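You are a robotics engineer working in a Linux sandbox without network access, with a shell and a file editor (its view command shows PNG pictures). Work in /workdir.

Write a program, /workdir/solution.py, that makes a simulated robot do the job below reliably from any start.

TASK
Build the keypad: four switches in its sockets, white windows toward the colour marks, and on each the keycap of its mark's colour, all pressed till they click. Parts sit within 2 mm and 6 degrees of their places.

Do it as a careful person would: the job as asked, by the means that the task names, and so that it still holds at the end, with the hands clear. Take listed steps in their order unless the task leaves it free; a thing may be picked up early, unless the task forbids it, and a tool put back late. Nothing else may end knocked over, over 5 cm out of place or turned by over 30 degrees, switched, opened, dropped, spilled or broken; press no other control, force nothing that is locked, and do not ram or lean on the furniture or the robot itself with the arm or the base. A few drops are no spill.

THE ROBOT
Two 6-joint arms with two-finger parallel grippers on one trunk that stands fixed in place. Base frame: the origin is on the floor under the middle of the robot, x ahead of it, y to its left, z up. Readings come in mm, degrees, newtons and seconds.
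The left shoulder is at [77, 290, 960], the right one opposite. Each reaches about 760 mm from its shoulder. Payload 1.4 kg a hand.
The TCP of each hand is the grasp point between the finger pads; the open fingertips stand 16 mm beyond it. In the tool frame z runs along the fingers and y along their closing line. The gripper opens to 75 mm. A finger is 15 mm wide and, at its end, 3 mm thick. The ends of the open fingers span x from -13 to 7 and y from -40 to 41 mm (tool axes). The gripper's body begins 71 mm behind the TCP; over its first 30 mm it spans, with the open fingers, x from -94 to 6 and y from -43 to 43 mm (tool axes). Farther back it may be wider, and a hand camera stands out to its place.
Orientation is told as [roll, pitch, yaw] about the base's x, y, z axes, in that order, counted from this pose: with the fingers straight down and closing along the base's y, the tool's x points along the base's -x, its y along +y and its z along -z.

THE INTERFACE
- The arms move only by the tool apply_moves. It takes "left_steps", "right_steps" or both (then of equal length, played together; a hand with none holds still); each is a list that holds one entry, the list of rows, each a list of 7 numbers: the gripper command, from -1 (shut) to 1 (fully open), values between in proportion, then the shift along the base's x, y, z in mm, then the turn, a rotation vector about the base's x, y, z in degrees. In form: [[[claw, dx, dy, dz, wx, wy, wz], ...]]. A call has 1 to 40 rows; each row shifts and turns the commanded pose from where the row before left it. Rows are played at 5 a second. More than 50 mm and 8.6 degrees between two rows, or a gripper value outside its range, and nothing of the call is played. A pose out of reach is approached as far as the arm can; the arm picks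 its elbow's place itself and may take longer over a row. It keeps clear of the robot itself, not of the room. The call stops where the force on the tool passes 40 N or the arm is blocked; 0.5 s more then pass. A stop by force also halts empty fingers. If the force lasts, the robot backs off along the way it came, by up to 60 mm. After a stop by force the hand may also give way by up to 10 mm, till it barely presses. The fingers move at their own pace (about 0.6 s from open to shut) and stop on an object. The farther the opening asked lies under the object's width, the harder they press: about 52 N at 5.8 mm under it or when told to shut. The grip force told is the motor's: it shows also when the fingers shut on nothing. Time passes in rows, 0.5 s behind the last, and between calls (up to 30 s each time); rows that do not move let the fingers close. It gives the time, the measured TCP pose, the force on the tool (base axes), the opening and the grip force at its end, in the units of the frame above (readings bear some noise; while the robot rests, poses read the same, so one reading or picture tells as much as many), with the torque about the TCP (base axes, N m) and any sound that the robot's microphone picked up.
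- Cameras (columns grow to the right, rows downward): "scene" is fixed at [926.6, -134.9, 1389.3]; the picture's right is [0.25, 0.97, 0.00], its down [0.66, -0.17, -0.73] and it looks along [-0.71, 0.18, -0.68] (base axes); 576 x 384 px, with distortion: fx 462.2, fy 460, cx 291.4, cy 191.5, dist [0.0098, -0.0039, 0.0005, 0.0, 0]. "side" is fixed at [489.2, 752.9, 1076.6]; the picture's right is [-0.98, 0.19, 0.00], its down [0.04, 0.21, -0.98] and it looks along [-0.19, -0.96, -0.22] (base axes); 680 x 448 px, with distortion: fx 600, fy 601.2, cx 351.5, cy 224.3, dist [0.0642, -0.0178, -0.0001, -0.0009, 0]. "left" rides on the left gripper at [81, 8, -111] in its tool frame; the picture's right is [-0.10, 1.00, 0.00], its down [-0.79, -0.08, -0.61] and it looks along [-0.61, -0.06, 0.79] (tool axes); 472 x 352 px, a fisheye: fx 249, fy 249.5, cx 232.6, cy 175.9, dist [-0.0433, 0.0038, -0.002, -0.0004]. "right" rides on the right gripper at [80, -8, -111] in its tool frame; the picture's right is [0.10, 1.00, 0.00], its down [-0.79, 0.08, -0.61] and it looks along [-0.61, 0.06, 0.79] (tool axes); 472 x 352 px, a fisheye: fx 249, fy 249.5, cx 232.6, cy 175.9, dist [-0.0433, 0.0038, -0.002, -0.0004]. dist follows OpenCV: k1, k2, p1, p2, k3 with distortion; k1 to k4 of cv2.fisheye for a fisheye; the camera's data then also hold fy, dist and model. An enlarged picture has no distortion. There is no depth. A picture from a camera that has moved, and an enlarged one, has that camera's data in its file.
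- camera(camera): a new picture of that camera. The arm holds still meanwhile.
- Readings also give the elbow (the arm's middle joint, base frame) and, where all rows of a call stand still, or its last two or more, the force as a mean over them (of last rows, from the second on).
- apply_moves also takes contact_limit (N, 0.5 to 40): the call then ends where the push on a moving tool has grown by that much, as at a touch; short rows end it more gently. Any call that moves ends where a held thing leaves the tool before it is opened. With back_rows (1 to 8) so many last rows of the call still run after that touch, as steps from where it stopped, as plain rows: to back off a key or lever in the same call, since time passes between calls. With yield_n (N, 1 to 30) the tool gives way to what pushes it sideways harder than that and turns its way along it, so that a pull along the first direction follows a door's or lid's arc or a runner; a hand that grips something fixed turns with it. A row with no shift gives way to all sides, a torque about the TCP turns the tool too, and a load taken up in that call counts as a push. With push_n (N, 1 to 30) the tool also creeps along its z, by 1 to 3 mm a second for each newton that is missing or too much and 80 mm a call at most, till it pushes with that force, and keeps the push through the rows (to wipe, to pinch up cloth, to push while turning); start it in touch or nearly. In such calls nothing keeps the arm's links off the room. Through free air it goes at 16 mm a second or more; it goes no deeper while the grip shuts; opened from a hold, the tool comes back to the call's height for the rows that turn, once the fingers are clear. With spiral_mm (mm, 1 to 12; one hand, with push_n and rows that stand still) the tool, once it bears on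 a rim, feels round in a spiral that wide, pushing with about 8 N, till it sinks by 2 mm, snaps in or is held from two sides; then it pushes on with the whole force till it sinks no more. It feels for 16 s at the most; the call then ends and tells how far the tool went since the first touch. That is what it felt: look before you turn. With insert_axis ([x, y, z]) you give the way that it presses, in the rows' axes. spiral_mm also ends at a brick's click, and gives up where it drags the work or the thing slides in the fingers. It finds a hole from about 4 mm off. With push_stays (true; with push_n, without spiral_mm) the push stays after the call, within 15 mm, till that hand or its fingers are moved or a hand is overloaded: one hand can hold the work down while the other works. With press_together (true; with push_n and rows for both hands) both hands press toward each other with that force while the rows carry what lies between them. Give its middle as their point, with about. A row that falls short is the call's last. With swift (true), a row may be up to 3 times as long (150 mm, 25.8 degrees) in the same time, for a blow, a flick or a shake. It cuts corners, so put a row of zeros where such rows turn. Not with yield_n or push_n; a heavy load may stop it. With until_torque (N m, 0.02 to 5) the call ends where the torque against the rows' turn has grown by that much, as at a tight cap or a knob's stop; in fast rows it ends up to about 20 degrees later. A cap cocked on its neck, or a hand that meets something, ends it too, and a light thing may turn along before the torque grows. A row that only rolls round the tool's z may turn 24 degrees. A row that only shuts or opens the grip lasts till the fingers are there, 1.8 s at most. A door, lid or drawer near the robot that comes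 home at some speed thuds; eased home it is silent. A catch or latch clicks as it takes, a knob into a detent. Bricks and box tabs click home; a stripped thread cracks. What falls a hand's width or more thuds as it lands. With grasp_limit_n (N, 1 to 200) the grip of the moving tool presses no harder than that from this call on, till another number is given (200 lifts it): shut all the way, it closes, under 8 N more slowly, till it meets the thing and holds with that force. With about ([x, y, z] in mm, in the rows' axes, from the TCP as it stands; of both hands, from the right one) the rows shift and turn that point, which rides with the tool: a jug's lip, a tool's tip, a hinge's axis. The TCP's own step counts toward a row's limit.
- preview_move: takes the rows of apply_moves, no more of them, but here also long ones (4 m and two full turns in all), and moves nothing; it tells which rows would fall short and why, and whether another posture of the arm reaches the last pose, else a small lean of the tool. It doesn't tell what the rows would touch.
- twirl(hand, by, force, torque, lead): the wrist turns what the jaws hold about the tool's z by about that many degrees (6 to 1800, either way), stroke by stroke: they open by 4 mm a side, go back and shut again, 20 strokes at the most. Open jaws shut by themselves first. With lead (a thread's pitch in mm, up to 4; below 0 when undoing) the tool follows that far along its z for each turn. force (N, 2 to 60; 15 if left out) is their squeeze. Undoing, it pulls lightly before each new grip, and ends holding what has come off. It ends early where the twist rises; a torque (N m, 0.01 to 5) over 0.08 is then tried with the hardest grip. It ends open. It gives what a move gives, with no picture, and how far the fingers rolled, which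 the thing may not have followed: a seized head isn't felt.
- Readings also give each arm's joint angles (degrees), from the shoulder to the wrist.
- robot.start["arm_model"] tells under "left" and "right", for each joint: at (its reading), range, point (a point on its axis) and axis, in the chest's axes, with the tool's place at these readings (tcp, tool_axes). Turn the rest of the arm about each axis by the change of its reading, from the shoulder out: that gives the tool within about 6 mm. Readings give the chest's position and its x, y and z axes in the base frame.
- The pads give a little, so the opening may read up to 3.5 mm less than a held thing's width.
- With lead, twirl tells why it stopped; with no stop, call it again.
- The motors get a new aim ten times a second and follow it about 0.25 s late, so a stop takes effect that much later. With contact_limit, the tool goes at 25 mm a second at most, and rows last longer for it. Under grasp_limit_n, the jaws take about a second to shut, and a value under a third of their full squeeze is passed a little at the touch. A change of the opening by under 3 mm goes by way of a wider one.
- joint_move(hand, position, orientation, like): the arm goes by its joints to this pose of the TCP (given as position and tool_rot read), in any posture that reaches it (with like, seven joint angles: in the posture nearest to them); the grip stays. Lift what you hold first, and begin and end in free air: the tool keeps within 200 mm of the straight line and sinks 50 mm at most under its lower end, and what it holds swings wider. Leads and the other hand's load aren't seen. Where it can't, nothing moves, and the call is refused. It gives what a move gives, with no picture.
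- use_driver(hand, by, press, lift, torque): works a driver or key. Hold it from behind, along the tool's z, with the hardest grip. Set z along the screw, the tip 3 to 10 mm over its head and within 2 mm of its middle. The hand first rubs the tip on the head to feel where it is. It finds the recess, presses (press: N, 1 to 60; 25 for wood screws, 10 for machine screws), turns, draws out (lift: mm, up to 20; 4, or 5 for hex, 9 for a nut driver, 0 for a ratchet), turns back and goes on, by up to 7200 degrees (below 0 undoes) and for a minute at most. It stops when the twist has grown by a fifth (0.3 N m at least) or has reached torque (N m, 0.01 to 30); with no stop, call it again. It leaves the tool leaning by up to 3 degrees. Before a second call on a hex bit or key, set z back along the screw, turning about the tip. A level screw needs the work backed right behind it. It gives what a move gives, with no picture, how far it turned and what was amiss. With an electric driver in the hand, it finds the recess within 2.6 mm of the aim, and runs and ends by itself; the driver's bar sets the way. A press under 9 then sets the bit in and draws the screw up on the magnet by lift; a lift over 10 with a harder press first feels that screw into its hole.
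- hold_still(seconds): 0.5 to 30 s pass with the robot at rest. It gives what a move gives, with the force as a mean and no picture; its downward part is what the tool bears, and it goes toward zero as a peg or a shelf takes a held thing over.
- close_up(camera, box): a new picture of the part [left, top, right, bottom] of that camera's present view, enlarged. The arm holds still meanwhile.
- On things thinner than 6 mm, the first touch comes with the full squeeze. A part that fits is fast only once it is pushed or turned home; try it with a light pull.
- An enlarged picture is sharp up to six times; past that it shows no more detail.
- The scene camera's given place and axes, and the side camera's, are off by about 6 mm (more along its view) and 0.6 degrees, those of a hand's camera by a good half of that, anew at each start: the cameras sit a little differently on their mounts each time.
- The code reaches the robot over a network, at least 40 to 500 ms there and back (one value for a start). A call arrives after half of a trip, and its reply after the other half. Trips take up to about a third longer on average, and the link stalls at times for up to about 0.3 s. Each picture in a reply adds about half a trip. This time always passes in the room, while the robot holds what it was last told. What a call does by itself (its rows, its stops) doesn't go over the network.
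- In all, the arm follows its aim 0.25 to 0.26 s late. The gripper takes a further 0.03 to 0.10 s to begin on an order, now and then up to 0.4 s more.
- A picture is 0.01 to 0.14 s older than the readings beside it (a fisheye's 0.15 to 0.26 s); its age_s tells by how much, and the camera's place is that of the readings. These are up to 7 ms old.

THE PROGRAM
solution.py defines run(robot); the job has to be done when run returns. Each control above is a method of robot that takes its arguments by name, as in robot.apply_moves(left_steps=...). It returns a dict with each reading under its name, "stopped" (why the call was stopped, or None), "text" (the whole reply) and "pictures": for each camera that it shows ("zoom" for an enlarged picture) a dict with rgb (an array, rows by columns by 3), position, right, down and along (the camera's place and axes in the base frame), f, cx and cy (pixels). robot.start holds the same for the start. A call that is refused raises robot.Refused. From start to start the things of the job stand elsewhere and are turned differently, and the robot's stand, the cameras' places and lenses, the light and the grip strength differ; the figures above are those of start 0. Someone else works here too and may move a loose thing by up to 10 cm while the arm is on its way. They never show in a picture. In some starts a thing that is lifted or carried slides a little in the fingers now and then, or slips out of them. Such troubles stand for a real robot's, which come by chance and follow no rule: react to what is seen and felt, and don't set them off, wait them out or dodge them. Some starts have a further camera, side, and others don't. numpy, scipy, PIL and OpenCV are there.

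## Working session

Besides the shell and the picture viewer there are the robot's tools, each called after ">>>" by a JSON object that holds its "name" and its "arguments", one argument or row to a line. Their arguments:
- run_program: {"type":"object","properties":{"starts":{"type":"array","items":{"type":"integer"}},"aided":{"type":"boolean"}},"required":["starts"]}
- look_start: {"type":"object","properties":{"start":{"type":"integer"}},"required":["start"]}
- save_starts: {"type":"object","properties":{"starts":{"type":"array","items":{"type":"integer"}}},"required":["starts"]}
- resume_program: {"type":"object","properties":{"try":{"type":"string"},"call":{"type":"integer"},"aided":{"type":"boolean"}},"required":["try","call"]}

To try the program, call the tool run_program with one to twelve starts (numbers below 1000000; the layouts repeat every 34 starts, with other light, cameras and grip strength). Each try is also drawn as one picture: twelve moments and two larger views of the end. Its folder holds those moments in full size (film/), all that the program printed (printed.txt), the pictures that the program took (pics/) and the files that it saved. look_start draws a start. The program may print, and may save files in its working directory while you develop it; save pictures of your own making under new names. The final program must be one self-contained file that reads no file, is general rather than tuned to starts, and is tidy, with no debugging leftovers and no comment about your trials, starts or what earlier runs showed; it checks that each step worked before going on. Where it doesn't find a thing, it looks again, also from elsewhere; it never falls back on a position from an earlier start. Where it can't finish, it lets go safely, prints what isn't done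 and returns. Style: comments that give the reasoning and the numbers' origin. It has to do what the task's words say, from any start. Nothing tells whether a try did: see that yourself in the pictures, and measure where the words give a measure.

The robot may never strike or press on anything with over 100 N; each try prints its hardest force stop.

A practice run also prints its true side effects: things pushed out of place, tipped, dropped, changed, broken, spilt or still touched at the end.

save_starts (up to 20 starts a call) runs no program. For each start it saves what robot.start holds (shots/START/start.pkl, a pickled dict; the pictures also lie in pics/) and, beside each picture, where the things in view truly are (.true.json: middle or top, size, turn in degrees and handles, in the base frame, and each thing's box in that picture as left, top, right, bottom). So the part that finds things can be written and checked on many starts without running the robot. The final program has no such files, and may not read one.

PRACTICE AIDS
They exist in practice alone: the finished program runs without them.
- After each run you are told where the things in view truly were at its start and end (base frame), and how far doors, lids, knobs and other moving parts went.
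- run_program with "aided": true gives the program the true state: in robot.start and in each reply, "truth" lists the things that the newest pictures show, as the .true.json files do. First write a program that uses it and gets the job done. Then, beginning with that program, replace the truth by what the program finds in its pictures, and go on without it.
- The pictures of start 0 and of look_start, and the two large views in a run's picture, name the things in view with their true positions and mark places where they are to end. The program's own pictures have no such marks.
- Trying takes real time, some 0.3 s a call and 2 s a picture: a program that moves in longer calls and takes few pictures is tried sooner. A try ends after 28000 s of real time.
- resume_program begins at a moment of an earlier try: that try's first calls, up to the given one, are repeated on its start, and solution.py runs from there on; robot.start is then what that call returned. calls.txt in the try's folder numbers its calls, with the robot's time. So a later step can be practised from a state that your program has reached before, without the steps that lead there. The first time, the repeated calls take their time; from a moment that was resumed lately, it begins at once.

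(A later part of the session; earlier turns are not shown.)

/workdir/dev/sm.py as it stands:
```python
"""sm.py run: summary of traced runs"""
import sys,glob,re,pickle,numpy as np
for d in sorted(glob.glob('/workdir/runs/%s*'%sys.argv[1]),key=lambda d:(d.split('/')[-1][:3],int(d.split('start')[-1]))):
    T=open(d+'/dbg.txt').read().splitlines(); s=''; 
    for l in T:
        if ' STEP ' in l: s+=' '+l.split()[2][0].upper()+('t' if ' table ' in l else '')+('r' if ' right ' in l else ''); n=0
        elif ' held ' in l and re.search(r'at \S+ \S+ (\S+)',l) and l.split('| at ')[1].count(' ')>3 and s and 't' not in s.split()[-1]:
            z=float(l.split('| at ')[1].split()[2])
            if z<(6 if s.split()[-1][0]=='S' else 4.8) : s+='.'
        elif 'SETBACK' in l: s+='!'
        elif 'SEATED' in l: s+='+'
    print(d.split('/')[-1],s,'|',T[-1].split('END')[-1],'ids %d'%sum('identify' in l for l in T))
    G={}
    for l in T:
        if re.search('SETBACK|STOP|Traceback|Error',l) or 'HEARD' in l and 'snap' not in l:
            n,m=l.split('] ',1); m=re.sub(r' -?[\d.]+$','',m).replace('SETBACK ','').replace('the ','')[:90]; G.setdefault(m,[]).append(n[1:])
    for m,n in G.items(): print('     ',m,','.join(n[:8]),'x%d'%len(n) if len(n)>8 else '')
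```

>>> {"name": "run_program", "arguments": {
  "starts": [229,230,231,232,233,234,235,236,237,238,239,240]
}}

```text
start 229: the program ran to its end; ended at 823 s after 465 calls; force stops 0; side effects: none; picture: runs/035_start229/film.png
truly, at the start (base frame, mm): keypad case middle [436.0, 67.0, 759.0], turned 175.0 degrees; key switch middle [521.0, 102.0, 759.0], turned -125.0 degrees; key switch middle [351.0, 64.0, 759.0], turned -162.0 degrees; key switch middle [572.0, 33.0, 759.0], turned 38.0 degrees; key switch middle [585.0, -82.0, 759.0], turned 108.0 degrees; green keycap middle [303.0, 85.0, 755.0], turned -22.0 degrees; red keycap middle [542.0, -92.0, 755.0], turned 148.0 degrees; blue keycap middle [322.0, -77.0, 755.0], turned -169.0 degrees; yellow keycap middle [433.0, -84.0, 755.0], turned 17.0 degrees; screen cloth middle [368.0, -498.0, 753.0], its own corners [[446.0, -425.0, 752.0], [300.0, -421.0, 754.0], [291.0, -567.0, 753.0], [438.0, -571.0, 753.0]], 100% lying open; switch holder middle [395.0, -3.0, 754.0], turned 180.0 degrees; heat key middle [366.0, -237.0, 770.0], slid to -0.0 (shut 0.0, open 2.0); screen warmer middle [450.0, -313.0, 761.0], turned 180.0 degrees; screen warmer cord middle [489.0, -605.0, 762.0]; parts tray middle [345.0, -162.0, 758.0], turned 180.0 degrees; antistatic brush middle [476.0, -148.0, 758.0], turned -172.0 degrees
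truly, at the end (base frame, mm): keypad case middle [436.0, 67.0, 759.0], turned 174.0 degrees; key switch middle [426.0, 61.0, 769.0], turned 174.0 degrees; key switch middle [407.0, 63.0, 769.0], turned 174.0 degrees; key switch middle [464.0, 57.0, 769.0], turned 174.0 degrees; key switch middle [445.0, 59.0, 769.0], turned 174.0 degrees; green keycap middle [464.0, 57.0, 779.0], turned 84.0 degrees; red keycap middle [445.0, 59.0, 779.0], turned 174.0 degrees; blue keycap middle [426.0, 61.0, 779.0], turned 174.0 degrees; yellow keycap middle [407.0, 63.0, 779.0], turned -95.0 degrees; heat key middle [366.0, -237.0, 770.0], slid to -0.0 (shut 0.0, open 2.0); screen warmer middle [450.0, -313.0, 761.0], turned 180.0 degrees; parts tray middle [345.0, -162.0, 758.0], turned 180.0 degrees; screen cloth middle [368.0, -498.0, 753.0], its own corners [[446.0, -425.0, 752.0], [300.0, -421.0, 754.0], [291.0, -567.0, 753.0], [438.0, -571.0, 753.0]], 100% lying open; antistatic brush middle [476.0, -148.0, 758.0], turned -172.0 degrees; red circuit board middle [580.0, -165.0, 753.0], turned 180.0 degrees; switch holder middle [395.0, -3.0, 754.0], turned 180.0 degrees
truly, parts that move: heat key slides from 0 (shut) to 2 (open) mm: -0 at the start, -0 to -0 on the way, -0 at the end; top pedestal drawer slides from 0 (shut) to 455 (open) mm: 0 at the start, 0 to 0 on the way, 0 at the end
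All four switches and keycaps are home.

start 230: the program ran to its end; ended at 690 s after 422 calls; force stops 0; side effects: none; picture: runs/035_start230/film.png
truly, at the start (base frame, mm): keypad case middle [383.0, 32.0, 759.0], turned -45.0 degrees; key switch middle [421.0, 143.0, 759.0], turned 81.0 degrees; key switch middle [481.0, 121.0, 759.0], turned 52.0 degrees; key switch middle [273.0, 85.0, 759.0], turned 117.0 degrees; key switch middle [400.0, 222.0, 759.0], turned -4.0 degrees; green keycap middle [300.0, 33.0, 755.0], turned -109.0 degrees; red keycap middle [296.0, 200.0, 755.0], turned -40.0 degrees; blue keycap middle [512.0, 6.0, 755.0], turned -5.0 degrees; yellow keycap middle [345.0, -13.0, 755.0], turned -125.0 degrees; switch holder middle [430.0, 69.0, 754.0], turned -45.0 degrees; red circuit board middle [414.0, 315.0, 753.0], turned -45.0 degrees; antistatic brush middle [475.0, 229.0, 758.0], turned -37.0 degrees; parts tray middle [578.0, 147.0, 758.0], turned -45.0 degrees; heat key middle [616.0, 214.0, 770.0], slid to -0.0 (shut 0.0, open 2.0)
truly, at the end (base frame, mm): keypad case middle [384.0, 32.0, 759.0], turned -46.0 degrees; key switch middle [396.0, 30.0, 769.0], turned -46.0 degrees; key switch middle [383.0, 44.0, 769.0], turned -46.0 degrees; key switch middle [409.0, 17.0, 769.0], turned -46.0 degrees; key switch middle [369.0, 58.0, 769.0], turned -46.0 degrees; green keycap middle [369.0, 58.0, 779.0], turned -46.0 degrees; red keycap middle [383.0, 44.0, 779.0], turned -136.0 degrees; blue keycap middle [396.0, 30.0, 779.0], turned -136.0 degrees; yellow keycap middle [409.0, 17.0, 779.0], turned 45.0 degrees; red circuit board middle [414.0, 315.0, 753.0], turned -45.0 degrees; antistatic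 brush middle [475.0, 229.0, 758.0], turned -37.0 degrees; test key middle [467.0, 504.0, 768.0], slid to -0.0 (shut 0.0, open 2.0); tweezer leg middle [169.0, 578.0, 755.0], turned to -0.0 degrees (shut 0.0, open 4.0); battery tester middle [468.0, 539.0, 759.0], turned -45.0 degrees; pair of tweezers middle [163.0, 589.0, 755.0], turned -89.0 degrees; switch holder middle [430.0, 69.0, 754.0], turned -45.0 degrees
truly, parts that move: heat key slides from 0 (shut) to 2 (open) mm: -0 at the start, -0 to -0 on the way, -0 at the end; test key slides from 0 (shut) to 2 (open) mm: -0 at the start, -0 to -0 on the way, -0 at the end; top pedestal drawer slides from 0 (shut) to 455 (open) mm: 0 at the start, 0 to 0 on the way, 0 at the end; tweezer leg turns from 0 (shut) to 4 (open) degrees: -0 at the start, -0 to -0 on the way, -0 at the end
Setback: the blue keycap is not where it was
All four switches and keycaps are home.

start 231: the program ran to its end; ended at 702 s after 427 calls; force stops 0; side effects: none; picture: runs/035_start231/film.png
truly, at the start (base frame, mm): keypad case middle [428.0, -18.0, 759.0], turned -48.0 degrees; key switch middle [487.0, 87.0, 759.0], turned 140.0 degrees; key switch middle [454.0, -106.0, 759.0], turned 54.0 degrees; key switch middle [394.0, -68.0, 759.0], turned -58.0 degrees; key switch middle [340.0, 43.0, 759.0], turned 141.0 degrees; green keycap middle [348.0, 184.0, 755.0], turned -123.0 degrees; red keycap middle [378.0, 97.0, 755.0], turned -72.0 degrees; blue keycap middle [460.0, 123.0, 755.0], turned -108.0 degrees; yellow keycap middle [561.0, -17.0, 755.0], turned 157.0 degrees; switch holder middle [465.0, 34.0, 754.0], turned -45.0 degrees; antistatic brush middle [510.0, 194.0, 758.0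], turned -37.0 degrees; red circuit board middle [449.0, 279.0, 753.0], turned -45.0 degrees; parts tray middle [613.0, 111.0, 758.0], turned -45.0 degrees; heat key middle [651.0, 179.0, 770.0], slid to -0.0 (shut 0.0, open 2.0); screen warmer middle [645.0, 292.0, 761.0], turned -45.0 degrees; test key middle [503.0, 469.0, 768.0], slid to -0.0 (shut 0.0, open 2.0)
truly, at the end (base frame, mm): keypad case middle [411.0, 8.0, 759.0], turned -48.0 degrees; key switch middle [397.0, 33.0, 769.0], turned -47.0 degrees; key switch middle [435.0, -9.0, 769.0], turned -48.0 degrees; key switch middle [422.0, 5.0, 769.0], turned -48.0 degrees; key switch middle [409.0, 19.0, 769.0], turned -48.0 degrees; green keycap middle [397.0, 33.0, 779.0], turned -47.0 degrees; red keycap middle [409.0, 19.0, 779.0], turned -47.0 degrees; blue keycap middle [422.0, 5.0, 779.0], turned -47.0 degrees; yellow keycap middle [435.0, -9.0, 779.0], turned 131.0 degrees; red circuit board middle [449.0, 279.0, 753.0], turned -45.0 degrees; test key middle [503.0, 469.0, 768.0], slid to -0.0 (shut 0.0, open 2.0); tweezer leg middle [205.0, 542.0, 755.0], turned to -0.0 degrees (shut 0.0, open 4.0); pair of tweezers middle [198.0, 554.0, 755.0], turned -89.0 degrees; antistatic brush middle [510.0, 194.0, 758.0], turned -37.0 degrees; battery tester middle [503.0, 503.0, 759.0], turned -45.0 degrees; inner frame middle [238.0, 601.0, 757.0], turned -78.0 degrees
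truly, parts that move: heat key slides from 0 (shut) to 2 (open) mm: -0 at the start, -0 to -0 on the way, -0 at the end; test key slides from 0 (shut) to 2 (open) mm: -0 at the start, -0 to -0 on the way, -0 at the end; top pedestal drawer slides from 0 (shut) to 455 (open) mm: 0 at the start, 0 to 0 on the way, 0 at the end; tweezer leg turns from 0 (shut) to 4 (open) degrees: -0 at the start, -0 to -0 on the way, -0 at the end
Setback: the case is not where it was
All four switches and keycaps are home.

start 232: the program ran to its end; ended at 1004 s after 521 calls; force stops 0; side effects: none; picture: runs/035_start232/film.png
truly, at the start (base frame, mm): keypad case middle [417.0, -30.0, 759.0], turned -61.0 degrees; key switch middle [518.0, 104.0, 759.0], turned 140.0 degrees; key switch middle [574.0, 54.0, 759.0], turned -105.0 degrees; key switch middle [551.0, 24.0, 759.0], turned -173.0 degrees; key switch middle [327.0, 53.0, 759.0], turned -123.0 degrees; green keycap middle [322.0, 134.0, 755.0], turned 69.0 degrees; red keycap middle [480.0, -158.0, 755.0], turned -59.0 degrees; blue keycap middle [439.0, 82.0, 755.0], turned -62.0 degrees; yellow keycap middle [630.0, -13.0, 755.0], turned 92.0 degrees; red circuit board middle [484.0, 244.0, 753.0], turned -45.0 degrees; switch holder middle [501.0, -1.0, 754.0], turned -45.0 degrees; antistatic brush middle [546.0, 158.0, 758.0], turned -37.0 degrees; parts tray middle [648.0, 76.0, 758.0], turned -45.0 degrees; test key middle [538.0, 433.0, 768.0], slid to -0.0 (shut 0.0, open 2.0); tweezer leg middle [240.0, 507.0, 755.0], turned to -0.0 degrees (shut 0.0, open 4.0); pair of tweezers middle [234.0, 518.0, 755.0], turned -89.0 degrees
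truly, at the end (base frame, mm): keypad case middle [418.0, -30.0, 759.0], turned -62.0 degrees; key switch middle [420.0, -19.0, 769.0], turned -62.0 degrees; key switch middle [411.0, -2.0, 769.0], turned -62.0 degrees; key switch middle [429.0, -35.0, 769.0], turned -61.0 degrees; key switch middle [438.0, -52.0, 769.0], turned -62.0 degrees; green keycap middle [411.0, -2.0, 779.0], turned 118.0 degrees; red keycap middle [420.0, -19.0, 779.0], turned -62.0 degrees; blue keycap middle [429.0, -35.0, 779.0], turned 28.0 degrees; yellow keycap middle [438.0, -52.0, 779.0], turned -152.0 degrees; tweezer leg middle [240.0, 507.0, 755.0], turned to -0.0 degrees (shut 0.0, open 4.0); pair of tweezers middle [234.0, 518.0, 755.0], turned -89.0 degrees; red circuit board middle [484.0, 244.0, 753.0], turned -45.0 degrees; inner frame middle [273.0, 566.0, 757.0], turned -78.0 degrees; test key middle [538.0, 433.0, 768.0], slid to -0.0 (shut 0.0, open 2.0); swivel cap middle [233.0, 586.0, 758.0], turned to -0.0 degrees (shut 0.0, open 360.0); battery tester middle [539.0, 468.0, 759.0], turned -45.0 degrees
truly, parts that move: test key slides from 0 (shut) to 2 (open) mm: -0 at the start, -0 to -0 on the way, -0 at the end; tweezer leg turns from 0 (shut) to 4 (open) degrees: -0 at the start, -0 to -0 on the way, -0 at the end; heat key slides from 0 (shut) to 2 (open) mm: -0 at the start, -0 to -0 on the way, -0 at the end; top pedestal drawer slides from 0 (shut) to 455 (open) mm: 0 at the start, 0 to 0 on the way, 0 at the end; swivel cap turns from 0 (shut) to 360 (open) degrees: -0 at the start, -0 to -0 on the way, -0 at the end
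Setback: the blue keycap is not where it was
All four switches and keycaps are home.

start 233: the program ran to its end; ended at 862 s after 472 calls; force stops 0; side effects: none; picture: runs/035_start233/film.png
truly, at the start (base frame, mm): keypad case middle [482.0, 88.0, 759.0], turned -160.0 degrees; key switch middle [352.0, -73.0, 759.0], turned -12.0 degrees; key switch middle [499.0, -23.0, 759.0], turned 59.0 degrees; key switch middle [336.0, 122.0, 759.0], turned 109.0 degrees; key switch middle [395.0, -91.0, 759.0], turned -55.0 degrees; green keycap middle [383.0, 60.0, 755.0], turned 83.0 degrees; red keycap middle [295.0, 101.0, 755.0], turned 138.0 degrees; blue keycap middle [335.0, 38.0, 755.0], turned 2.0 degrees; yellow keycap middle [568.0, 64.0, 755.0], turned -85.0 degrees; parts tray middle [345.0, -162.0, 758.0], turned 180.0 degrees; switch holder middle [395.0, -3.0, 754.0], turned 180.0 degrees; heat key middle [366.0, -237.0, 770.0], slid to -0.0 (shut 0.0, open 2.0); antistatic brush middle [476.0, -148.0, 758.0], turned -172.0 degrees; screen warmer middle [450.0, -313.0, 761.0], turned 180.0 degrees; red circuit board middle [580.0, -165.0, 753.0], turned 180.0 degrees
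truly, at the end (base frame, mm): keypad case middle [482.0, 86.0, 759.0], turned -161.0 degrees; key switch middle [493.0, 83.0, 769.0], turned -161.0 degrees; key switch middle [511.0, 89.0, 769.0], turned -161.0 degrees; key switch middle [457.0, 70.0, 769.0], turned -161.0 degrees; key switch middle [475.0, 76.0, 769.0], turned -161.0 degrees; green keycap middle [511.0, 89.0, 779.0], turned 110.0 degrees; red keycap middle [493.0, 83.0, 779.0], turned -71.0 degrees; blue keycap middle [475.0, 76.0, 779.0], turned 18.0 degrees; yellow keycap middle [457.0, 70.0, 779.0], turned -72.0 degrees; heat key middle [366.0, -237.0, 770.0], slid to -0.0 (shut 0.0, open 2.0); screen warmer middle [450.0, -313.0, 761.0], turned 180.0 degrees; parts tray middle [345.0, -162.0, 758.0], turned 180.0 degrees; screen cloth middle [368.0, -498.0, 753.0], its own corners [[446.0, -425.0, 752.0], [300.0, -421.0, 754.0], [291.0, -567.0, 753.0], [438.0, -571.0, 753.0]], 100% lying open; antistatic brush middle [476.0, -148.0, 758.0], turned -172.0 degrees; red circuit board middle [580.0, -165.0, 753.0], turned 180.0 degrees; switch holder middle [395.0, -3.0, 754.0], turned 180.0 degrees
truly, parts that move: heat key slides from 0 (shut) to 2 (open) mm: -0 at the start, -0 to -0 on the way, -0 at the end; top pedestal drawer slides from 0 (shut) to 455 (open) mm: 0 at the start, 0 to 0 on the way, 0 at the end
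All four switches and keycaps are home.

start 234: the program ran to its end; ended at 898 s after 529 calls; force stops 0; side effects: none; picture: runs/035_start234/film.png
truly, at the start (base frame, mm): keypad case middle [425.0, 122.0, 759.0], turned -164.0 degrees; key switch middle [473.0, -120.0, 759.0], turned 124.0 degrees; key switch middle [597.0, -13.0, 759.0], turned -126.0 degrees; key switch middle [375.0, -32.0, 759.0], turned 125.0 degrees; key switch middle [455.0, -92.0, 759.0], turned -41.0 degrees; green keycap middle [541.0, 90.0, 755.0], turned 83.0 degrees; red keycap middle [557.0, -145.0, 755.0], turned 118.0 degrees; blue keycap middle [532.0, -179.0, 755.0], turned -170.0 degrees; yellow keycap middle [496.0, -61.0, 755.0], turned 147.0 degrees; red circuit board middle [520.0, 209.0, 753.0], turned -45.0 degrees; switch holder middle [536.0, -37.0, 754.0], turned -45.0 degrees; antistatic brush middle [581.0, 123.0, 758.0], turned -37.0 degrees; pair of tweezers middle [269.0, 483.0, 755.0], turned -89.0 degrees; tweezer leg middle [275.0, 472.0, 755.0], turned to -0.0 degrees (shut 0.0, open 4.0); test key middle [573.0, 398.0, 768.0], slid to -0.0 (shut 0.0, open 2.0); inner frame middle [308.0, 530.0, 757.0], turned -78.0 degrees
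truly, at the end (base frame, mm): keypad case middle [424.0, 123.0, 759.0], turned -164.0 degrees; key switch middle [417.0, 114.0, 769.0], turned -164.0 degrees; key switch middle [454.0, 124.0, 769.0], turned -164.0 degrees; key switch middle [399.0, 109.0, 769.0], turned -164.0 degrees; key switch middle [435.0, 119.0, 769.0], turned -165.0 degrees; green keycap middle [454.0, 124.0, 779.0], turned 106.0 degrees; red keycap middle [435.0, 119.0, 779.0], turned 105.0 degrees; blue keycap middle [417.0, 114.0, 779.0], turned -162.0 degrees; yellow keycap middle [399.0, 109.0, 779.0], turned 105.0 degrees; tweezer leg middle [275.0, 472.0, 755.0], turned to -0.0 degrees (shut 0.0, open 4.0); pair of tweezers middle [269.0, 483.0, 755.0], turned -89.0 degrees; inner frame middle [308.0, 530.0, 757.0], turned -78.0 degrees; swivel cap middle [269.0, 551.0, 758.0], turned to -0.0 degrees (shut 0.0, open 360.0); red circuit board middle [520.0, 209.0, 753.0], turned -45.0 degrees; red screwdriver middle [285.0, 608.0, 757.0], turned -106.0 degrees; test key middle [573.0, 398.0, 768.0], slid to -0.0 (shut 0.0, open 2.0)
truly, parts that move: tweezer leg turns from 0 (shut) to 4 (open) degrees: -0 at the start, -0 to -0 on the way, -0 at the end; test key slides from 0 (shut) to 2 (open) mm: -0 at the start, -0 to -0 on the way, -0 at the end; heat key slides from 0 (shut) to 2 (open) mm: -0 at the start, -0 to -0 on the way, -0 at the end; swivel cap turns from 0 (shut) to 360 (open) degrees: -0 at the start, -0 to -0 on the way, -0 at the end; top pedestal drawer slides from 0 (shut) to 455 (open) mm: 0 at the start, 0 to 0 on the way, 0 at the end
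Setback: the switch does not go in
Setback: the green keycap is not where it was
All four switches and keycaps are home.

start 235: the program ran to its end; ended at 769 s after 431 calls; force stops 0; side effects: none; picture: runs/035_start235/film.png
truly, at the start (base frame, mm): keypad case middle [408.0, -10.0, 759.0], turned -41.0 degrees; key switch middle [394.0, 119.0, 759.0], turned 25.0 degrees; key switch middle [308.0, 105.0, 759.0], turned 140.0 degrees; key switch middle [320.0, 171.0, 759.0], turned -59.0 degrees; key switch middle [491.0, 90.0, 759.0], turned 111.0 degrees; green keycap middle [333.0, 29.0, 755.0], turned 52.0 degrees; red keycap middle [471.0, -92.0, 755.0], turned 173.0 degrees; blue keycap middle [568.0, -11.0, 755.0], turned -66.0 degrees; yellow keycap middle [446.0, 135.0, 755.0], turned 103.0 degrees; red circuit board middle [449.0, 279.0, 753.0], turned -45.0 degrees; antistatic brush middle [510.0, 194.0, 758.0], turned -37.0 degrees; switch holder middle [465.0, 34.0, 754.0], turned -45.0 degrees; parts tray middle [613.0, 111.0, 758.0], turned -45.0 degrees; test key middle [503.0, 469.0, 768.0], slid to -0.0 (shut 0.0, open 2.0); heat key middle [651.0, 179.0, 770.0], slid to -0.0 (shut 0.0, open 2.0); screen warmer middle [645.0, 292.0, 761.0], turned -45.0 degrees
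truly, at the end (base frame, mm): keypad case middle [409.0, -10.0, 759.0], turned -41.0 degrees; key switch middle [406.0, 2.0, 769.0], turned -41.0 degrees; key switch middle [435.0, -23.0, 769.0], turned -42.0 degrees; key switch middle [392.0, 14.0, 769.0], turned -41.0 degrees; key switch middle [420.0, -11.0, 769.0], turned -41.0 degrees; green keycap middle [392.0, 14.0, 779.0], turned 138.0 degrees; red keycap middle [406.0, 2.0, 779.0], turned -41.0 degrees; blue keycap middle [420.0, -11.0, 779.0], turned -132.0 degrees; yellow keycap middle [435.0, -23.0, 779.0], turned 138.0 degrees; red circuit board middle [449.0, 279.0, 753.0], turned -45.0 degrees; tweezer leg middle [205.0, 542.0, 755.0], turned to -0.0 degrees (shut 0.0, open 4.0); pair of tweezers middle [198.0, 554.0, 755.0], turned -89.0 degrees; test key middle [503.0, 469.0, 768.0], slid to -0.0 (shut 0.0, open 2.0); antistatic brush middle [510.0, 194.0, 758.0], turned -37.0 degrees; battery tester middle [503.0, 504.0, 759.0], turned -45.0 degrees; inner frame middle [237.0, 601.0, 757.0], turned -78.0 degrees
truly, parts that move: test key slides from 0 (shut) to 2 (open) mm: -0 at the start, -0 to -0 on the way, -0 at the end; heat key slides from 0 (shut) to 2 (open) mm: -0 at the start, -0 to -0 on the way, -0 at the end; top pedestal drawer slides from 0 (shut) to 455 (open) mm: 0 at the start, 0 to 0 on the way, 0 at the end; tweezer leg turns from 0 (shut) to 4 (open) degrees: -0 at the start, -0 to -0 on the way, -0 at the end
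All four switches and keycaps are home.

start 236: the program ran to its end; ended at 805 s after 486 calls; force stops 0; side effects: none; picture: runs/035_start236/film.png
truly, at the start (base frame, mm): keypad case middle [444.0, -2.0, 759.0], turned -30.0 degrees; key switch middle [497.0, 134.0, 759.0], turned 55.0 degrees; key switch middle [401.0, 73.0, 759.0], turned 158.0 degrees; key switch middle [613.0, 19.0, 759.0], turned 135.0 degrees; key switch middle [387.0, 180.0, 759.0], turned 54.0 degrees; green keycap middle [423.0, 118.0, 755.0], turned -73.0 degrees; red keycap middle [543.0, 167.0, 755.0], turned 79.0 degrees; blue keycap middle [629.0, 58.0, 755.0], turned 147.0 degrees; yellow keycap middle [563.0, 113.0, 755.0], turned 61.0 degrees; red circuit board middle [520.0, 280.0, 753.0], turned -45.0 degrees; antistatic brush middle [581.0, 194.0, 758.0], turned -37.0 degrees; switch holder middle [536.0, 34.0, 754.0], turned -45.0 degrees; tweezer leg middle [275.0, 542.0, 755.0], turned to -0.0 degrees (shut 0.0, open 4.0); pair of tweezers middle [269.0, 554.0, 755.0], turned -89.0 degrees; test key middle [573.0, 469.0, 768.0], slid to -0.0 (shut 0.0, open 2.0); parts tray middle [684.0, 111.0, 758.0], turned -45.0 degrees
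truly, at the end (base frame, mm): keypad case middle [446.0, -2.0, 759.0], turned -30.0 degrees; key switch middle [425.0, 19.0, 769.0], turned -30.0 degrees; key switch middle [457.0, 0.0, 769.0], turned -31.0 degrees; key switch middle [474.0, -10.0, 769.0], turned -30.0 degrees; key switch middle [441.0, 9.0, 769.0], turned -30.0 degrees; green keycap middle [425.0, 19.0, 779.0], turned -31.0 degrees; red keycap middle [441.0, 9.0, 779.0], turned 60.0 degrees; blue keycap middle [457.0, 0.0, 779.0], turned 148.0 degrees; yellow keycap middle [474.0, -10.0, 779.0], turned 61.0 degrees; pair of tweezers middle [269.0, 554.0, 755.0], turned -89.0 degrees; tweezer leg middle [275.0, 542.0, 755.0], turned to -0.0 degrees (shut 0.0, open 4.0); red circuit board middle [520.0, 280.0, 753.0], turned -45.0 degrees; inner frame middle [308.0, 601.0, 757.0], turned -78.0 degrees; swivel cap middle [269.0, 621.0, 758.0], turned to -0.0 degrees (shut 0.0, open 360.0); test key middle [573.0, 469.0, 768.0], slid to -0.0 (shut 0.0, open 2.0); antistatic brush middle [581.0, 194.0, 758.0], turned -37.0 degrees
truly, parts that move: tweezer leg turns from 0 (shut) to 4 (open) degrees: -0 at the start, -0 to -0 on the way, -0 at the end; test key slides from 0 (shut) to 2 (open) mm: -0 at the start, -0 to -0 on the way, -0 at the end; heat key slides from 0 (shut) to 2 (open) mm: -0 at the start, -0 to -0 on the way, -0 at the end; top pedestal drawer slides from 0 (shut) to 455 (open) mm: 0 at the start, 0 to 0 on the way, 0 at the end; swivel cap turns from 0 (shut) to 360 (open) degrees: -0 at the start, -0 to -0 on the way, -0 at the end
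Setback: the switch has shifted in the fingers too far to be seated
Setback: the blue keycap is not where it was
All four switches and keycaps are home.

start 237: the program ran to its end; ended at 876 s after 539 calls; force stops 0; side effects: none; picture: runs/035_start237/film.png
truly, at the start (base frame, mm): keypad case middle [497.0, 51.0, 759.0], turned -45.0 degrees; key switch middle [465.0, 288.0, 759.0], turned -136.0 degrees; key switch middle [377.0, 152.0, 759.0], turned -113.0 degrees; key switch middle [583.0, 171.0, 759.0], turned 71.0 degrees; key switch middle [436.0, 122.0, 759.0], turned -93.0 degrees; green keycap middle [454.0, 11.0, 755.0], turned 147.0 degrees; red keycap middle [491.0, 207.0, 755.0], turned -138.0 degrees; blue keycap middle [563.0, -10.0, 755.0], turned -75.0 degrees; yellow keycap middle [415.0, 169.0, 755.0], turned -91.0 degrees; red circuit board middle [520.0, 350.0, 753.0], turned -45.0 degrees; switch holder middle [536.0, 105.0, 754.0], turned -45.0 degrees; antistatic brush middle [581.0, 265.0, 758.0], turned -37.0 degrees; pair of tweezers middle [269.0, 625.0, 755.0], turned -89.0 degrees; tweezer leg middle [275.0, 613.0, 755.0], turned to -0.0 degrees (shut 0.0, open 4.0); test key middle [573.0, 540.0, 768.0], slid to -0.0 (shut 0.0, open 2.0)
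truly, at the end (base frame, mm): keypad case middle [498.0, 51.0, 759.0], turned -45.0 degrees; key switch middle [509.0, 49.0, 769.0], turned -45.0 degrees; key switch middle [482.0, 76.0, 769.0], turned -44.0 degrees; key switch middle [523.0, 36.0, 769.0], turned -45.0 degrees; key switch middle [496.0, 62.0, 769.0], turned -45.0 degrees; green keycap middle [482.0, 76.0, 779.0], turned -137.0 degrees; red keycap middle [496.0, 62.0, 779.0], turned -135.0 degrees; blue keycap middle [509.0, 49.0, 779.0], turned -45.0 degrees; yellow keycap middle [523.0, 36.0, 779.0], turned -44.0 degrees; red circuit board middle [520.0, 350.0, 753.0], turned -45.0 degrees; antistatic brush middle [581.0, 265.0, 758.0], turned -37.0 degrees; pair of tweezers middle [269.0, 625.0, 755.0], turned -89.0 degrees; tweezer leg middle [275.0, 613.0, 755.0], turned to -0.0 degrees (shut 0.0, open 4.0); switch holder middle [536.0, 105.0, 754.0], turned -45.0 degrees; test key middle [573.0, 540.0, 768.0], slid to -0.0 (shut 0.0, open 2.0); inner frame middle [308.0, 672.0, 757.0], turned -78.0 degrees
truly, parts that move: tweezer leg turns from 0 (shut) to 4 (open) degrees: -0 at the start, -0 to -0 on the way, -0 at the end; test key slides from 0 (shut) to 2 (open) mm: -0 at the start, -0 to -0 on the way, -0 at the end; heat key slides from 0 (shut) to 2 (open) mm: -0 at the start, -0 to -0 on the way, -0 at the end; top pedestal drawer slides from 0 (shut) to 455 (open) mm: 0 at the start, 0 to 0 on the way, 0 at the end
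Setback: the switch is not where it was
All four switches and keycaps are home.

start 238: the program ran to its end; ended at 944 s after 515 calls; force stops 0; side effects: none; picture: runs/035_start238/film.png
truly, at the start (base frame, mm): keypad case middle [431.0, -49.0, 759.0], turned -171.0 degrees; key switch middle [364.0, 72.0, 759.0], turned -176.0 degrees; key switch middle [386.0, 152.0, 759.0], turned -45.0 degrees; key switch middle [312.0, 76.0, 759.0], turned 81.0 degrees; key switch middle [380.0, 22.0, 759.0], turned -78.0 degrees; green keycap middle [542.0, 68.0, 755.0], turned 109.0 degrees; red keycap middle [589.0, 19.0, 755.0], turned -73.0 degrees; blue keycap middle [555.0, -88.0, 755.0], turned 15.0 degrees; yellow keycap middle [492.0, -146.0, 755.0], turned 140.0 degrees; switch holder middle [501.0, -1.0, 754.0], turned -45.0 degrees; red circuit board middle [484.0, 244.0, 753.0], turned -45.0 degrees; antistatic brush middle [546.0, 158.0, 758.0], turned -37.0 degrees; parts tray middle [648.0, 76.0, 758.0], turned -45.0 degrees; heat key middle [687.0, 144.0, 770.0], slid to -0.0 (shut 0.0, open 2.0); screen warmer middle [681.0, 256.0, 761.0], turned -45.0 degrees
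truly, at the end (base frame, mm): keypad case middle [431.0, -49.0, 759.0], turned -171.0 degrees; key switch middle [460.0, -52.0, 769.0], turned -171.0 degrees; key switch middle [442.0, -54.0, 769.0], turned -172.0 degrees; key switch middle [423.0, -57.0, 769.0], turned -171.0 degrees; key switch middle [404.0, -60.0, 769.0], turned -171.0 degrees; green keycap middle [460.0, -52.0, 779.0], turned 98.0 degrees; red keycap middle [442.0, -54.0, 779.0], turned -81.0 degrees; blue keycap middle [423.0, -57.0, 779.0], turned 8.0 degrees; yellow keycap middle [404.0, -60.0, 779.0], turned 99.0 degrees; tweezer leg middle [240.0, 507.0, 755.0], turned to -0.0 degrees (shut 0.0, open 4.0); pair of tweezers middle [234.0, 518.0, 755.0], turned -89.0 degrees; red circuit board middle [484.0, 244.0, 753.0], turned -45.0 degrees; inner frame middle [273.0, 566.0, 757.0], turned -78.0 degrees; test key middle [538.0, 433.0, 768.0], slid to -0.0 (shut 0.0, open 2.0); swivel cap middle [233.0, 586.0, 758.0], turned to -0.0 degrees (shut 0.0, open 360.0); battery tester middle [539.0, 468.0, 759.0], turned -45.0 degrees
truly, parts that move: heat key slides from 0 (shut) to 2 (open) mm: -0 at the start, -0 to -0 on the way, -0 at the end; test key slides from 0 (shut) to 2 (open) mm: -0 at the start, -0 to -0 on the way, -0 at the end; top pedestal drawer slides from 0 (shut) to 455 (open) mm: 0 at the start, 0 to 0 on the way, 0 at the end; tweezer leg turns from 0 (shut) to 4 (open) degrees: -0 at the start, -0 to -0 on the way, -0 at the end; swivel cap turns from 0 (shut) to 360 (open) degrees: -0 at the start, -0 to -0 on the way, -0 at the end
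Setback: the switch is not where it was
All four switches and keycaps are home.

start 239: the program ran to its end; ended at 793 s after 472 calls; force stops 0; side effects: none; picture: runs/035_start239/film.png
truly, at the start (base frame, mm): keypad case middle [316.0, 204.0, 759.0], turned -34.0 degrees; key switch middle [497.0, -15.0, 759.0], turned -30.0 degrees; key switch middle [354.0, 67.0, 759.0], turned -76.0 degrees; key switch middle [504.0, -55.0, 759.0], turned -47.0 degrees; key switch middle [557.0, 84.0, 759.0], turned 29.0 degrees; green keycap middle [596.0, 61.0, 755.0], turned 26.0 degrees; red keycap middle [464.0, 39.0, 755.0], turned -101.0 degrees; blue keycap middle [440.0, 206.0, 755.0], turned 118.0 degrees; yellow keycap middle [463.0, -34.0, 755.0], turned 68.0 degrees; red circuit board middle [484.0, 315.0, 753.0], turned -45.0 degrees; switch holder middle [501.0, 69.0, 754.0], turned -45.0 degrees; antistatic brush middle [546.0, 229.0, 758.0], turned -37.0 degrees; parts tray middle [648.0, 147.0, 758.0], turned -45.0 degrees; heat key middle [687.0, 215.0, 770.0], slid to -0.0 (shut 0.0, open 2.0); test key middle [538.0, 504.0, 768.0], slid to -0.0 (shut 0.0, open 2.0); screen warmer middle [680.0, 327.0, 761.0], turned -45.0 degrees
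truly, at the end (base frame, mm): keypad case middle [316.0, 204.0, 759.0], turned -34.0 degrees; key switch middle [328.0, 204.0, 769.0], turned -34.0 degrees; key switch middle [344.0, 194.0, 769.0], turned -34.0 degrees; key switch middle [312.0, 215.0, 769.0], turned -34.0 degrees; key switch middle [296.0, 226.0, 769.0], turned -34.0 degrees; green keycap middle [296.0, 226.0, 779.0], turned 56.0 degrees; red keycap middle [312.0, 215.0, 779.0], turned -35.0 degrees; blue keycap middle [328.0, 204.0, 779.0], turned 147.0 degrees; yellow keycap middle [344.0, 194.0, 779.0], turned 56.0 degrees; red circuit board middle [484.0, 315.0, 753.0], turned -45.0 degrees; tweezer leg middle [240.0, 578.0, 755.0], turned to -0.0 degrees (shut 0.0, open 4.0); pair of tweezers middle [234.0, 589.0, 755.0], turned -89.0 degrees; antistatic brush middle [546.0, 229.0, 758.0], turned -37.0 degrees; test key middle [538.0, 504.0, 768.0], slid to -0.0 (shut 0.0, open 2.0); inner frame middle [273.0, 636.0, 757.0], turned -78.0 degrees; switch holder middle [501.0, 69.0, 754.0], turned -45.0 degrees
truly, parts that move: heat key slides from 0 (shut) to 2 (open) mm: -0 at the start, -0 to -0 on the way, -0 at the end; test key slides from 0 (shut) to 2 (open) mm: -0 at the start, -0 to -0 on the way, -0 at the end; tweezer leg turns from 0 (shut) to 4 (open) degrees: -0 at the start, -0 to -0 on the way, -0 at the end; top pedestal drawer slides from 0 (shut) to 455 (open) mm: 0 at the start, 0 to 0 on the way, 0 at the end
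All four switches and keycaps are home.

start 240: the program ran to its end; ended at 938 s after 535 calls; force stops 0; side effects: none; picture: runs/035_start240/film.png
truly, at the start (base frame, mm): keypad case middle [464.0, 18.0, 759.0], turned -37.0 degrees; key switch middle [382.0, 62.0, 759.0], turned -154.0 degrees; key switch middle [632.0, 55.0, 759.0], turned -176.0 degrees; key switch middle [378.0, 200.0, 759.0], turned -86.0 degrees; key switch middle [442.0, 140.0, 758.0], turned -70.0 degrees; green keycap middle [559.0, 111.0, 755.0], turned -135.0 degrees; red keycap middle [376.0, 111.0, 755.0], turned 170.0 degrees; blue keycap middle [303.0, 109.0, 755.0], turned -50.0 degrees; yellow keycap middle [422.0, 213.0, 755.0], turned 175.0 degrees; switch holder middle [501.0, 69.0, 754.0], turned -45.0 degrees; red circuit board middle [484.0, 315.0, 753.0], turned -45.0 degrees; antistatic brush middle [546.0, 229.0, 758.0], turned -37.0 degrees
truly, at the end (base frame, mm): keypad case middle [465.0, 19.0, 759.0], turned -37.0 degrees; key switch middle [462.0, 30.0, 769.0], turned -37.0 degrees; key switch middle [477.0, 19.0, 769.0], turned -37.0 degrees; key switch middle [446.0, 42.0, 769.0], turned -37.0 degrees; key switch middle [492.0, 7.0, 769.0], turned -37.0 degrees; green keycap middle [446.0, 42.0, 779.0], turned -126.0 degrees; red keycap middle [462.0, 30.0, 779.0], turned -127.0 degrees; blue keycap middle [477.0, 19.0, 779.0], turned 53.0 degrees; yellow keycap middle [492.0, 7.0, 779.0], turned -127.0 degrees; red circuit board middle [484.0, 315.0, 753.0], turned -45.0 degrees; tweezer leg middle [240.0, 578.0, 755.0], turned to -0.0 degrees (shut 0.0, open 4.0); pair of tweezers middle [234.0, 589.0, 755.0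], turned -89.0 degrees; antistatic brush middle [546.0, 229.0, 758.0], turned -37.0 degrees; test key middle [538.0, 504.0, 768.0], slid to -0.0 (shut 0.0, open 2.0); switch holder middle [501.0, 69.0, 754.0], turned -45.0 degrees; inner frame middle [273.0, 636.0, 757.0], turned -78.0 degrees
truly, parts that move: heat key slides from 0 (shut) to 2 (open) mm: -0 at the start, -0 to -0 on the way, -0 at the end; test key slides from 0 (shut) to 2 (open) mm: -0 at the start, -0 to -0 on the way, -0 at the end; tweezer leg turns from 0 (shut) to 4 (open) degrees: -0 at the start, -0 to -0 on the way, -0 at the end; top pedestal drawer slides from 0 (shut) to 455 (open) mm: 0 at the start, 0 to 0 on the way, 0 at the end
Setback: the switch is not where it was
Setback: the switch lies otherwise than it did
All four switches and keycaps are home.
```

```bash
cd /workdir/dev; python3 sm.py 035
```

```text
035_start229  S.+ S..+ Str S.+ St S.+ B.+ Yr.+ Rr.+ G.+ |  [] cpu 59 real 1008 ids 9
035_start230  S.+ S.+ S.+ Sr.+ R.+ B! Br.+ Yr..+ Gr.+ |  [] cpu 63 real 904 ids 17
      blue keycap is not where it was 238 
035_start231 ! Sr.+ Sr.+ Sr..+ St S.+ B.+ R+ G.+ Y.+ |  [] cpu 61 real 906 ids 10
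      case is not where it was 12 
035_start232  Sr..+ Sr.+ St Sr.+ St Sr.+ B! Br....+ Rr.+ G.+ Yr.+ |  [] cpu 82 real 1180 ids 27
      blue keycap is not where it was 286 
035_start233  S.+ Sr.+ Str S.+ Str S.+ B.+ G..+ R.+ Y.+ |  [] cpu 62 real 1041 ids 10
035_start234  S.+ Sr.+ Sr.......! Sr.+ Str S.+ G! Yr.+ G+ Br.+ Rr.+ |  [] cpu 87 real 1170 ids 28
      switch does not go in 201 
      green keycap is not where it was 322 
035_start235  Sr.+ S.+ S.+ St Sr.+ Rr.+ Y.+ Br.+ G.+ |  [] cpu 53 real 930 ids 8
035_start236  S! S...+ S.+ Sr.+ St S.+ G.+ R.+ Y.+ B! B.+ |  [] cpu 65 real 1008 ids 13
      switch has shifted in fingers too far to be seated 73 
      blue keycap is not where it was 380 
035_start237  S.+ S.+ St S.+ St! St S..+ G.+ R.+ Y.+ B.+ |  [] cpu 167 real 1213 ids 45
      switch is not where it was 212 
035_start238  Sr.+ Sr! S..+ St Sr.+ St Sr.+ Yr.+ G.+ Br.+ Rr.+ |  [] cpu 124 real 1173 ids 30
      switch is not where it was 102 
035_start239  S.+ S.+ Str S.+ St S.+ B.+ R.+ Y.+ Gt G+ |  [] cpu 79 real 1030 ids 17
035_start240  S.+ S! S...+ St S.+ St St! S.+ R.+ B.+ Y.+ G.+ |  [] cpu 178 real 1215 ids 44
      switch is not where it was 158 
      switch lies otherwise than it did 291 
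```

View /workdir/runs/035_start237/film.png

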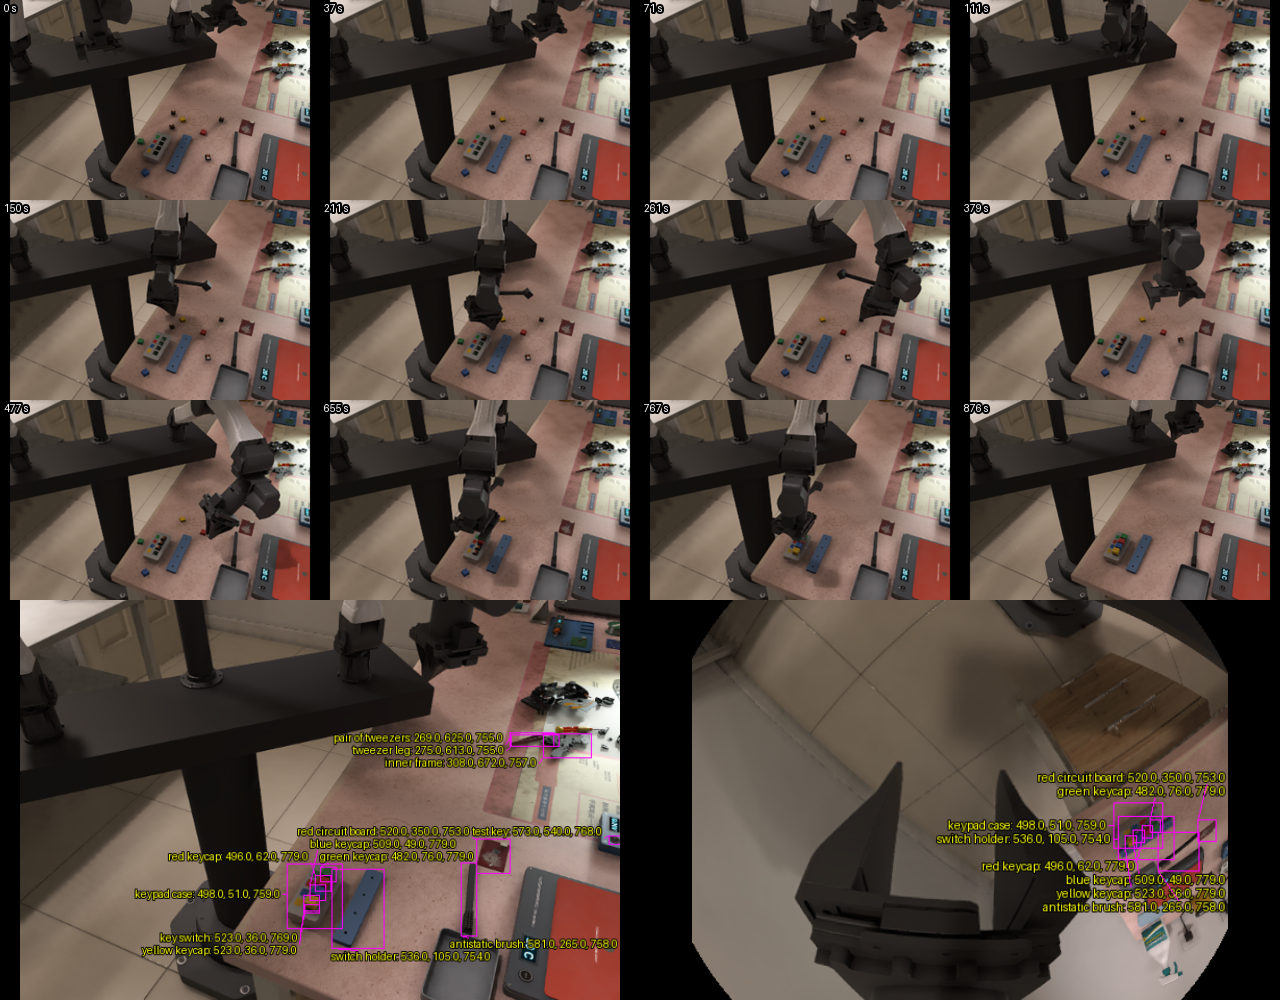

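```bash
cd /workdir/dev; p(){ awk -v a=$2 -v b=$3 '{n=substr($1,2)+0} n>=a&&n<=b' ../runs/035_start$1/dbg.txt | grep -v "False" | cut -c1-150; echo; }; p 234 172 203; p 237 205 275 | grep -v " part\| held"; p 240 283 296
```

```text
[173]  held 0.69 2.0 0.0 1.3 -1.0 -0.3 0.5 | at  F-1
[176] case right 0.93 2.2 -2.0 -0.3 -0.1 0.0 -0.4
[176]  held 0.85 -0.0 0.0 -0.0 0.1 -0.2 -0.3 | at -2.0 2.6 28.1 0.4 -0.1 0.1 F2
[178]  held 0.79 0.0 -0.0 0.0 -0.3 0.5 -0.3 | at 0.7 -0.5 15.4 0.4 0.3 -0.6 F1
[180]  held 0.85 -0.0 -0.0 -0.0 0.0 -0.0 0.1 | at 1.1 -1.4 10.0 0.1 0.2 -0.2 F2
[182]  held 0.79 0.0 -0.0 -0.0 0.3 0.1 0.1 | at 3.2 -1.3 4.7 0.1 -0.7 0.3 F6
[185]  held 0.74 0.0 0.0 0.0 -0.1 -0.2 -0.0 | at 3.1 -1.6 4.6 -0.3 -0.7 0.1 F5
[188]  held 0.79 0.0 0.0 0.0 -0.1 0.1 0.0 | at 1.4 -1.5 4.4 -0.5 0.0 -0.1 F6
[191]  held 0.73 -0.0 -0.0 -0.0 0.0 -0.0 -0.1 | at 0.5 1.6 4.6 0.4 -0.2 -0.0 F7
[194]  held 0.71 0.0 -0.0 -0.0 0.3 -0.0 0.2 | at -0.3 1.0 4.5 0.4 -0.3 0.2 F7
[197]  held 0.75 0.0 0.0 -0.0 0.0 0.1 0.1 | at 0.8 1.1 4.4 -0.1 0.1 0.3 F7
[200]  held 0.79 0.0 0.0 0.0 -0.3 -0.1 -0.2 | at -1.5 0.2 4.4 -0.0 0.3 -0.1 F6
[201] SETBACK the switch does not go in 0.79
[202]  grip 14.6

[207] HEARD snap
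[208]  push F2 drift 0.2 steps 2
[208] SEATED switch Fmax 8
[208] STEP switch (577 180 758.6 h-109 t1) left pitch 20>20 table (560 160 757.1 h-150 t0) cost 8.5 t348
[212] SETBACK the switch is not where it was 0.03
[217] identify switch 532.0 246.0 (532 247 756.6 h-103 t31) 0.96 merit 1.49
[219] identify switch 618.0 240.0 (617 237 758.2 h112 t138) 0.58 merit 0.64
[228] identify switch 532.0 244.0 (532 244 757.5 h-103 t31) 0.87 merit 1.35
[242] identify switch 534.0 244.0 (534 244 755.5 h-104 t30) 0.90 merit 1.35
[251] identify switch 531.6 246.7 (530 247 756.8 h-102 t31) 0.95 merit 1.43
[251] EXAMINE switch (532 247 756.6 h-103 t31) (530 247 756.8 h-102 t31)
[251] STEP switch (530 247 756.8 h-102 t31) left pitch 9>40 table (540 200 757.1 h180 t0) cost 9.4 t451
[261]  grip 14.6

[287]  part 0.71 -0.6 -0.4 3.9 1.5 -2.2 -0.4 | miss 0.0 0.4 -24.9
[287] STEP switch (481 182 760.6 h-60 t32) left pitch -2>30 table (500 160 757.5 h180 t0) cost 8.6 t558
[291]  part 0.94 0.8 0.0 -2.7 -40.9 -24.1 -76.8 | miss 0.5 -5.3 -30.4
[291] SETBACK the switch lies otherwise than it did 0.94
[291] STEP switch (482 182 757.9 h-151 t31) left pitch -6>25 key0 (487 10 767.3 h143 t0) cost 2.9 t565
[295]  part 0.93 -0.2 -0.5 -0.3 -0.2 0.1 -0.1 | miss 0.6 -0.9 -29.9
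```

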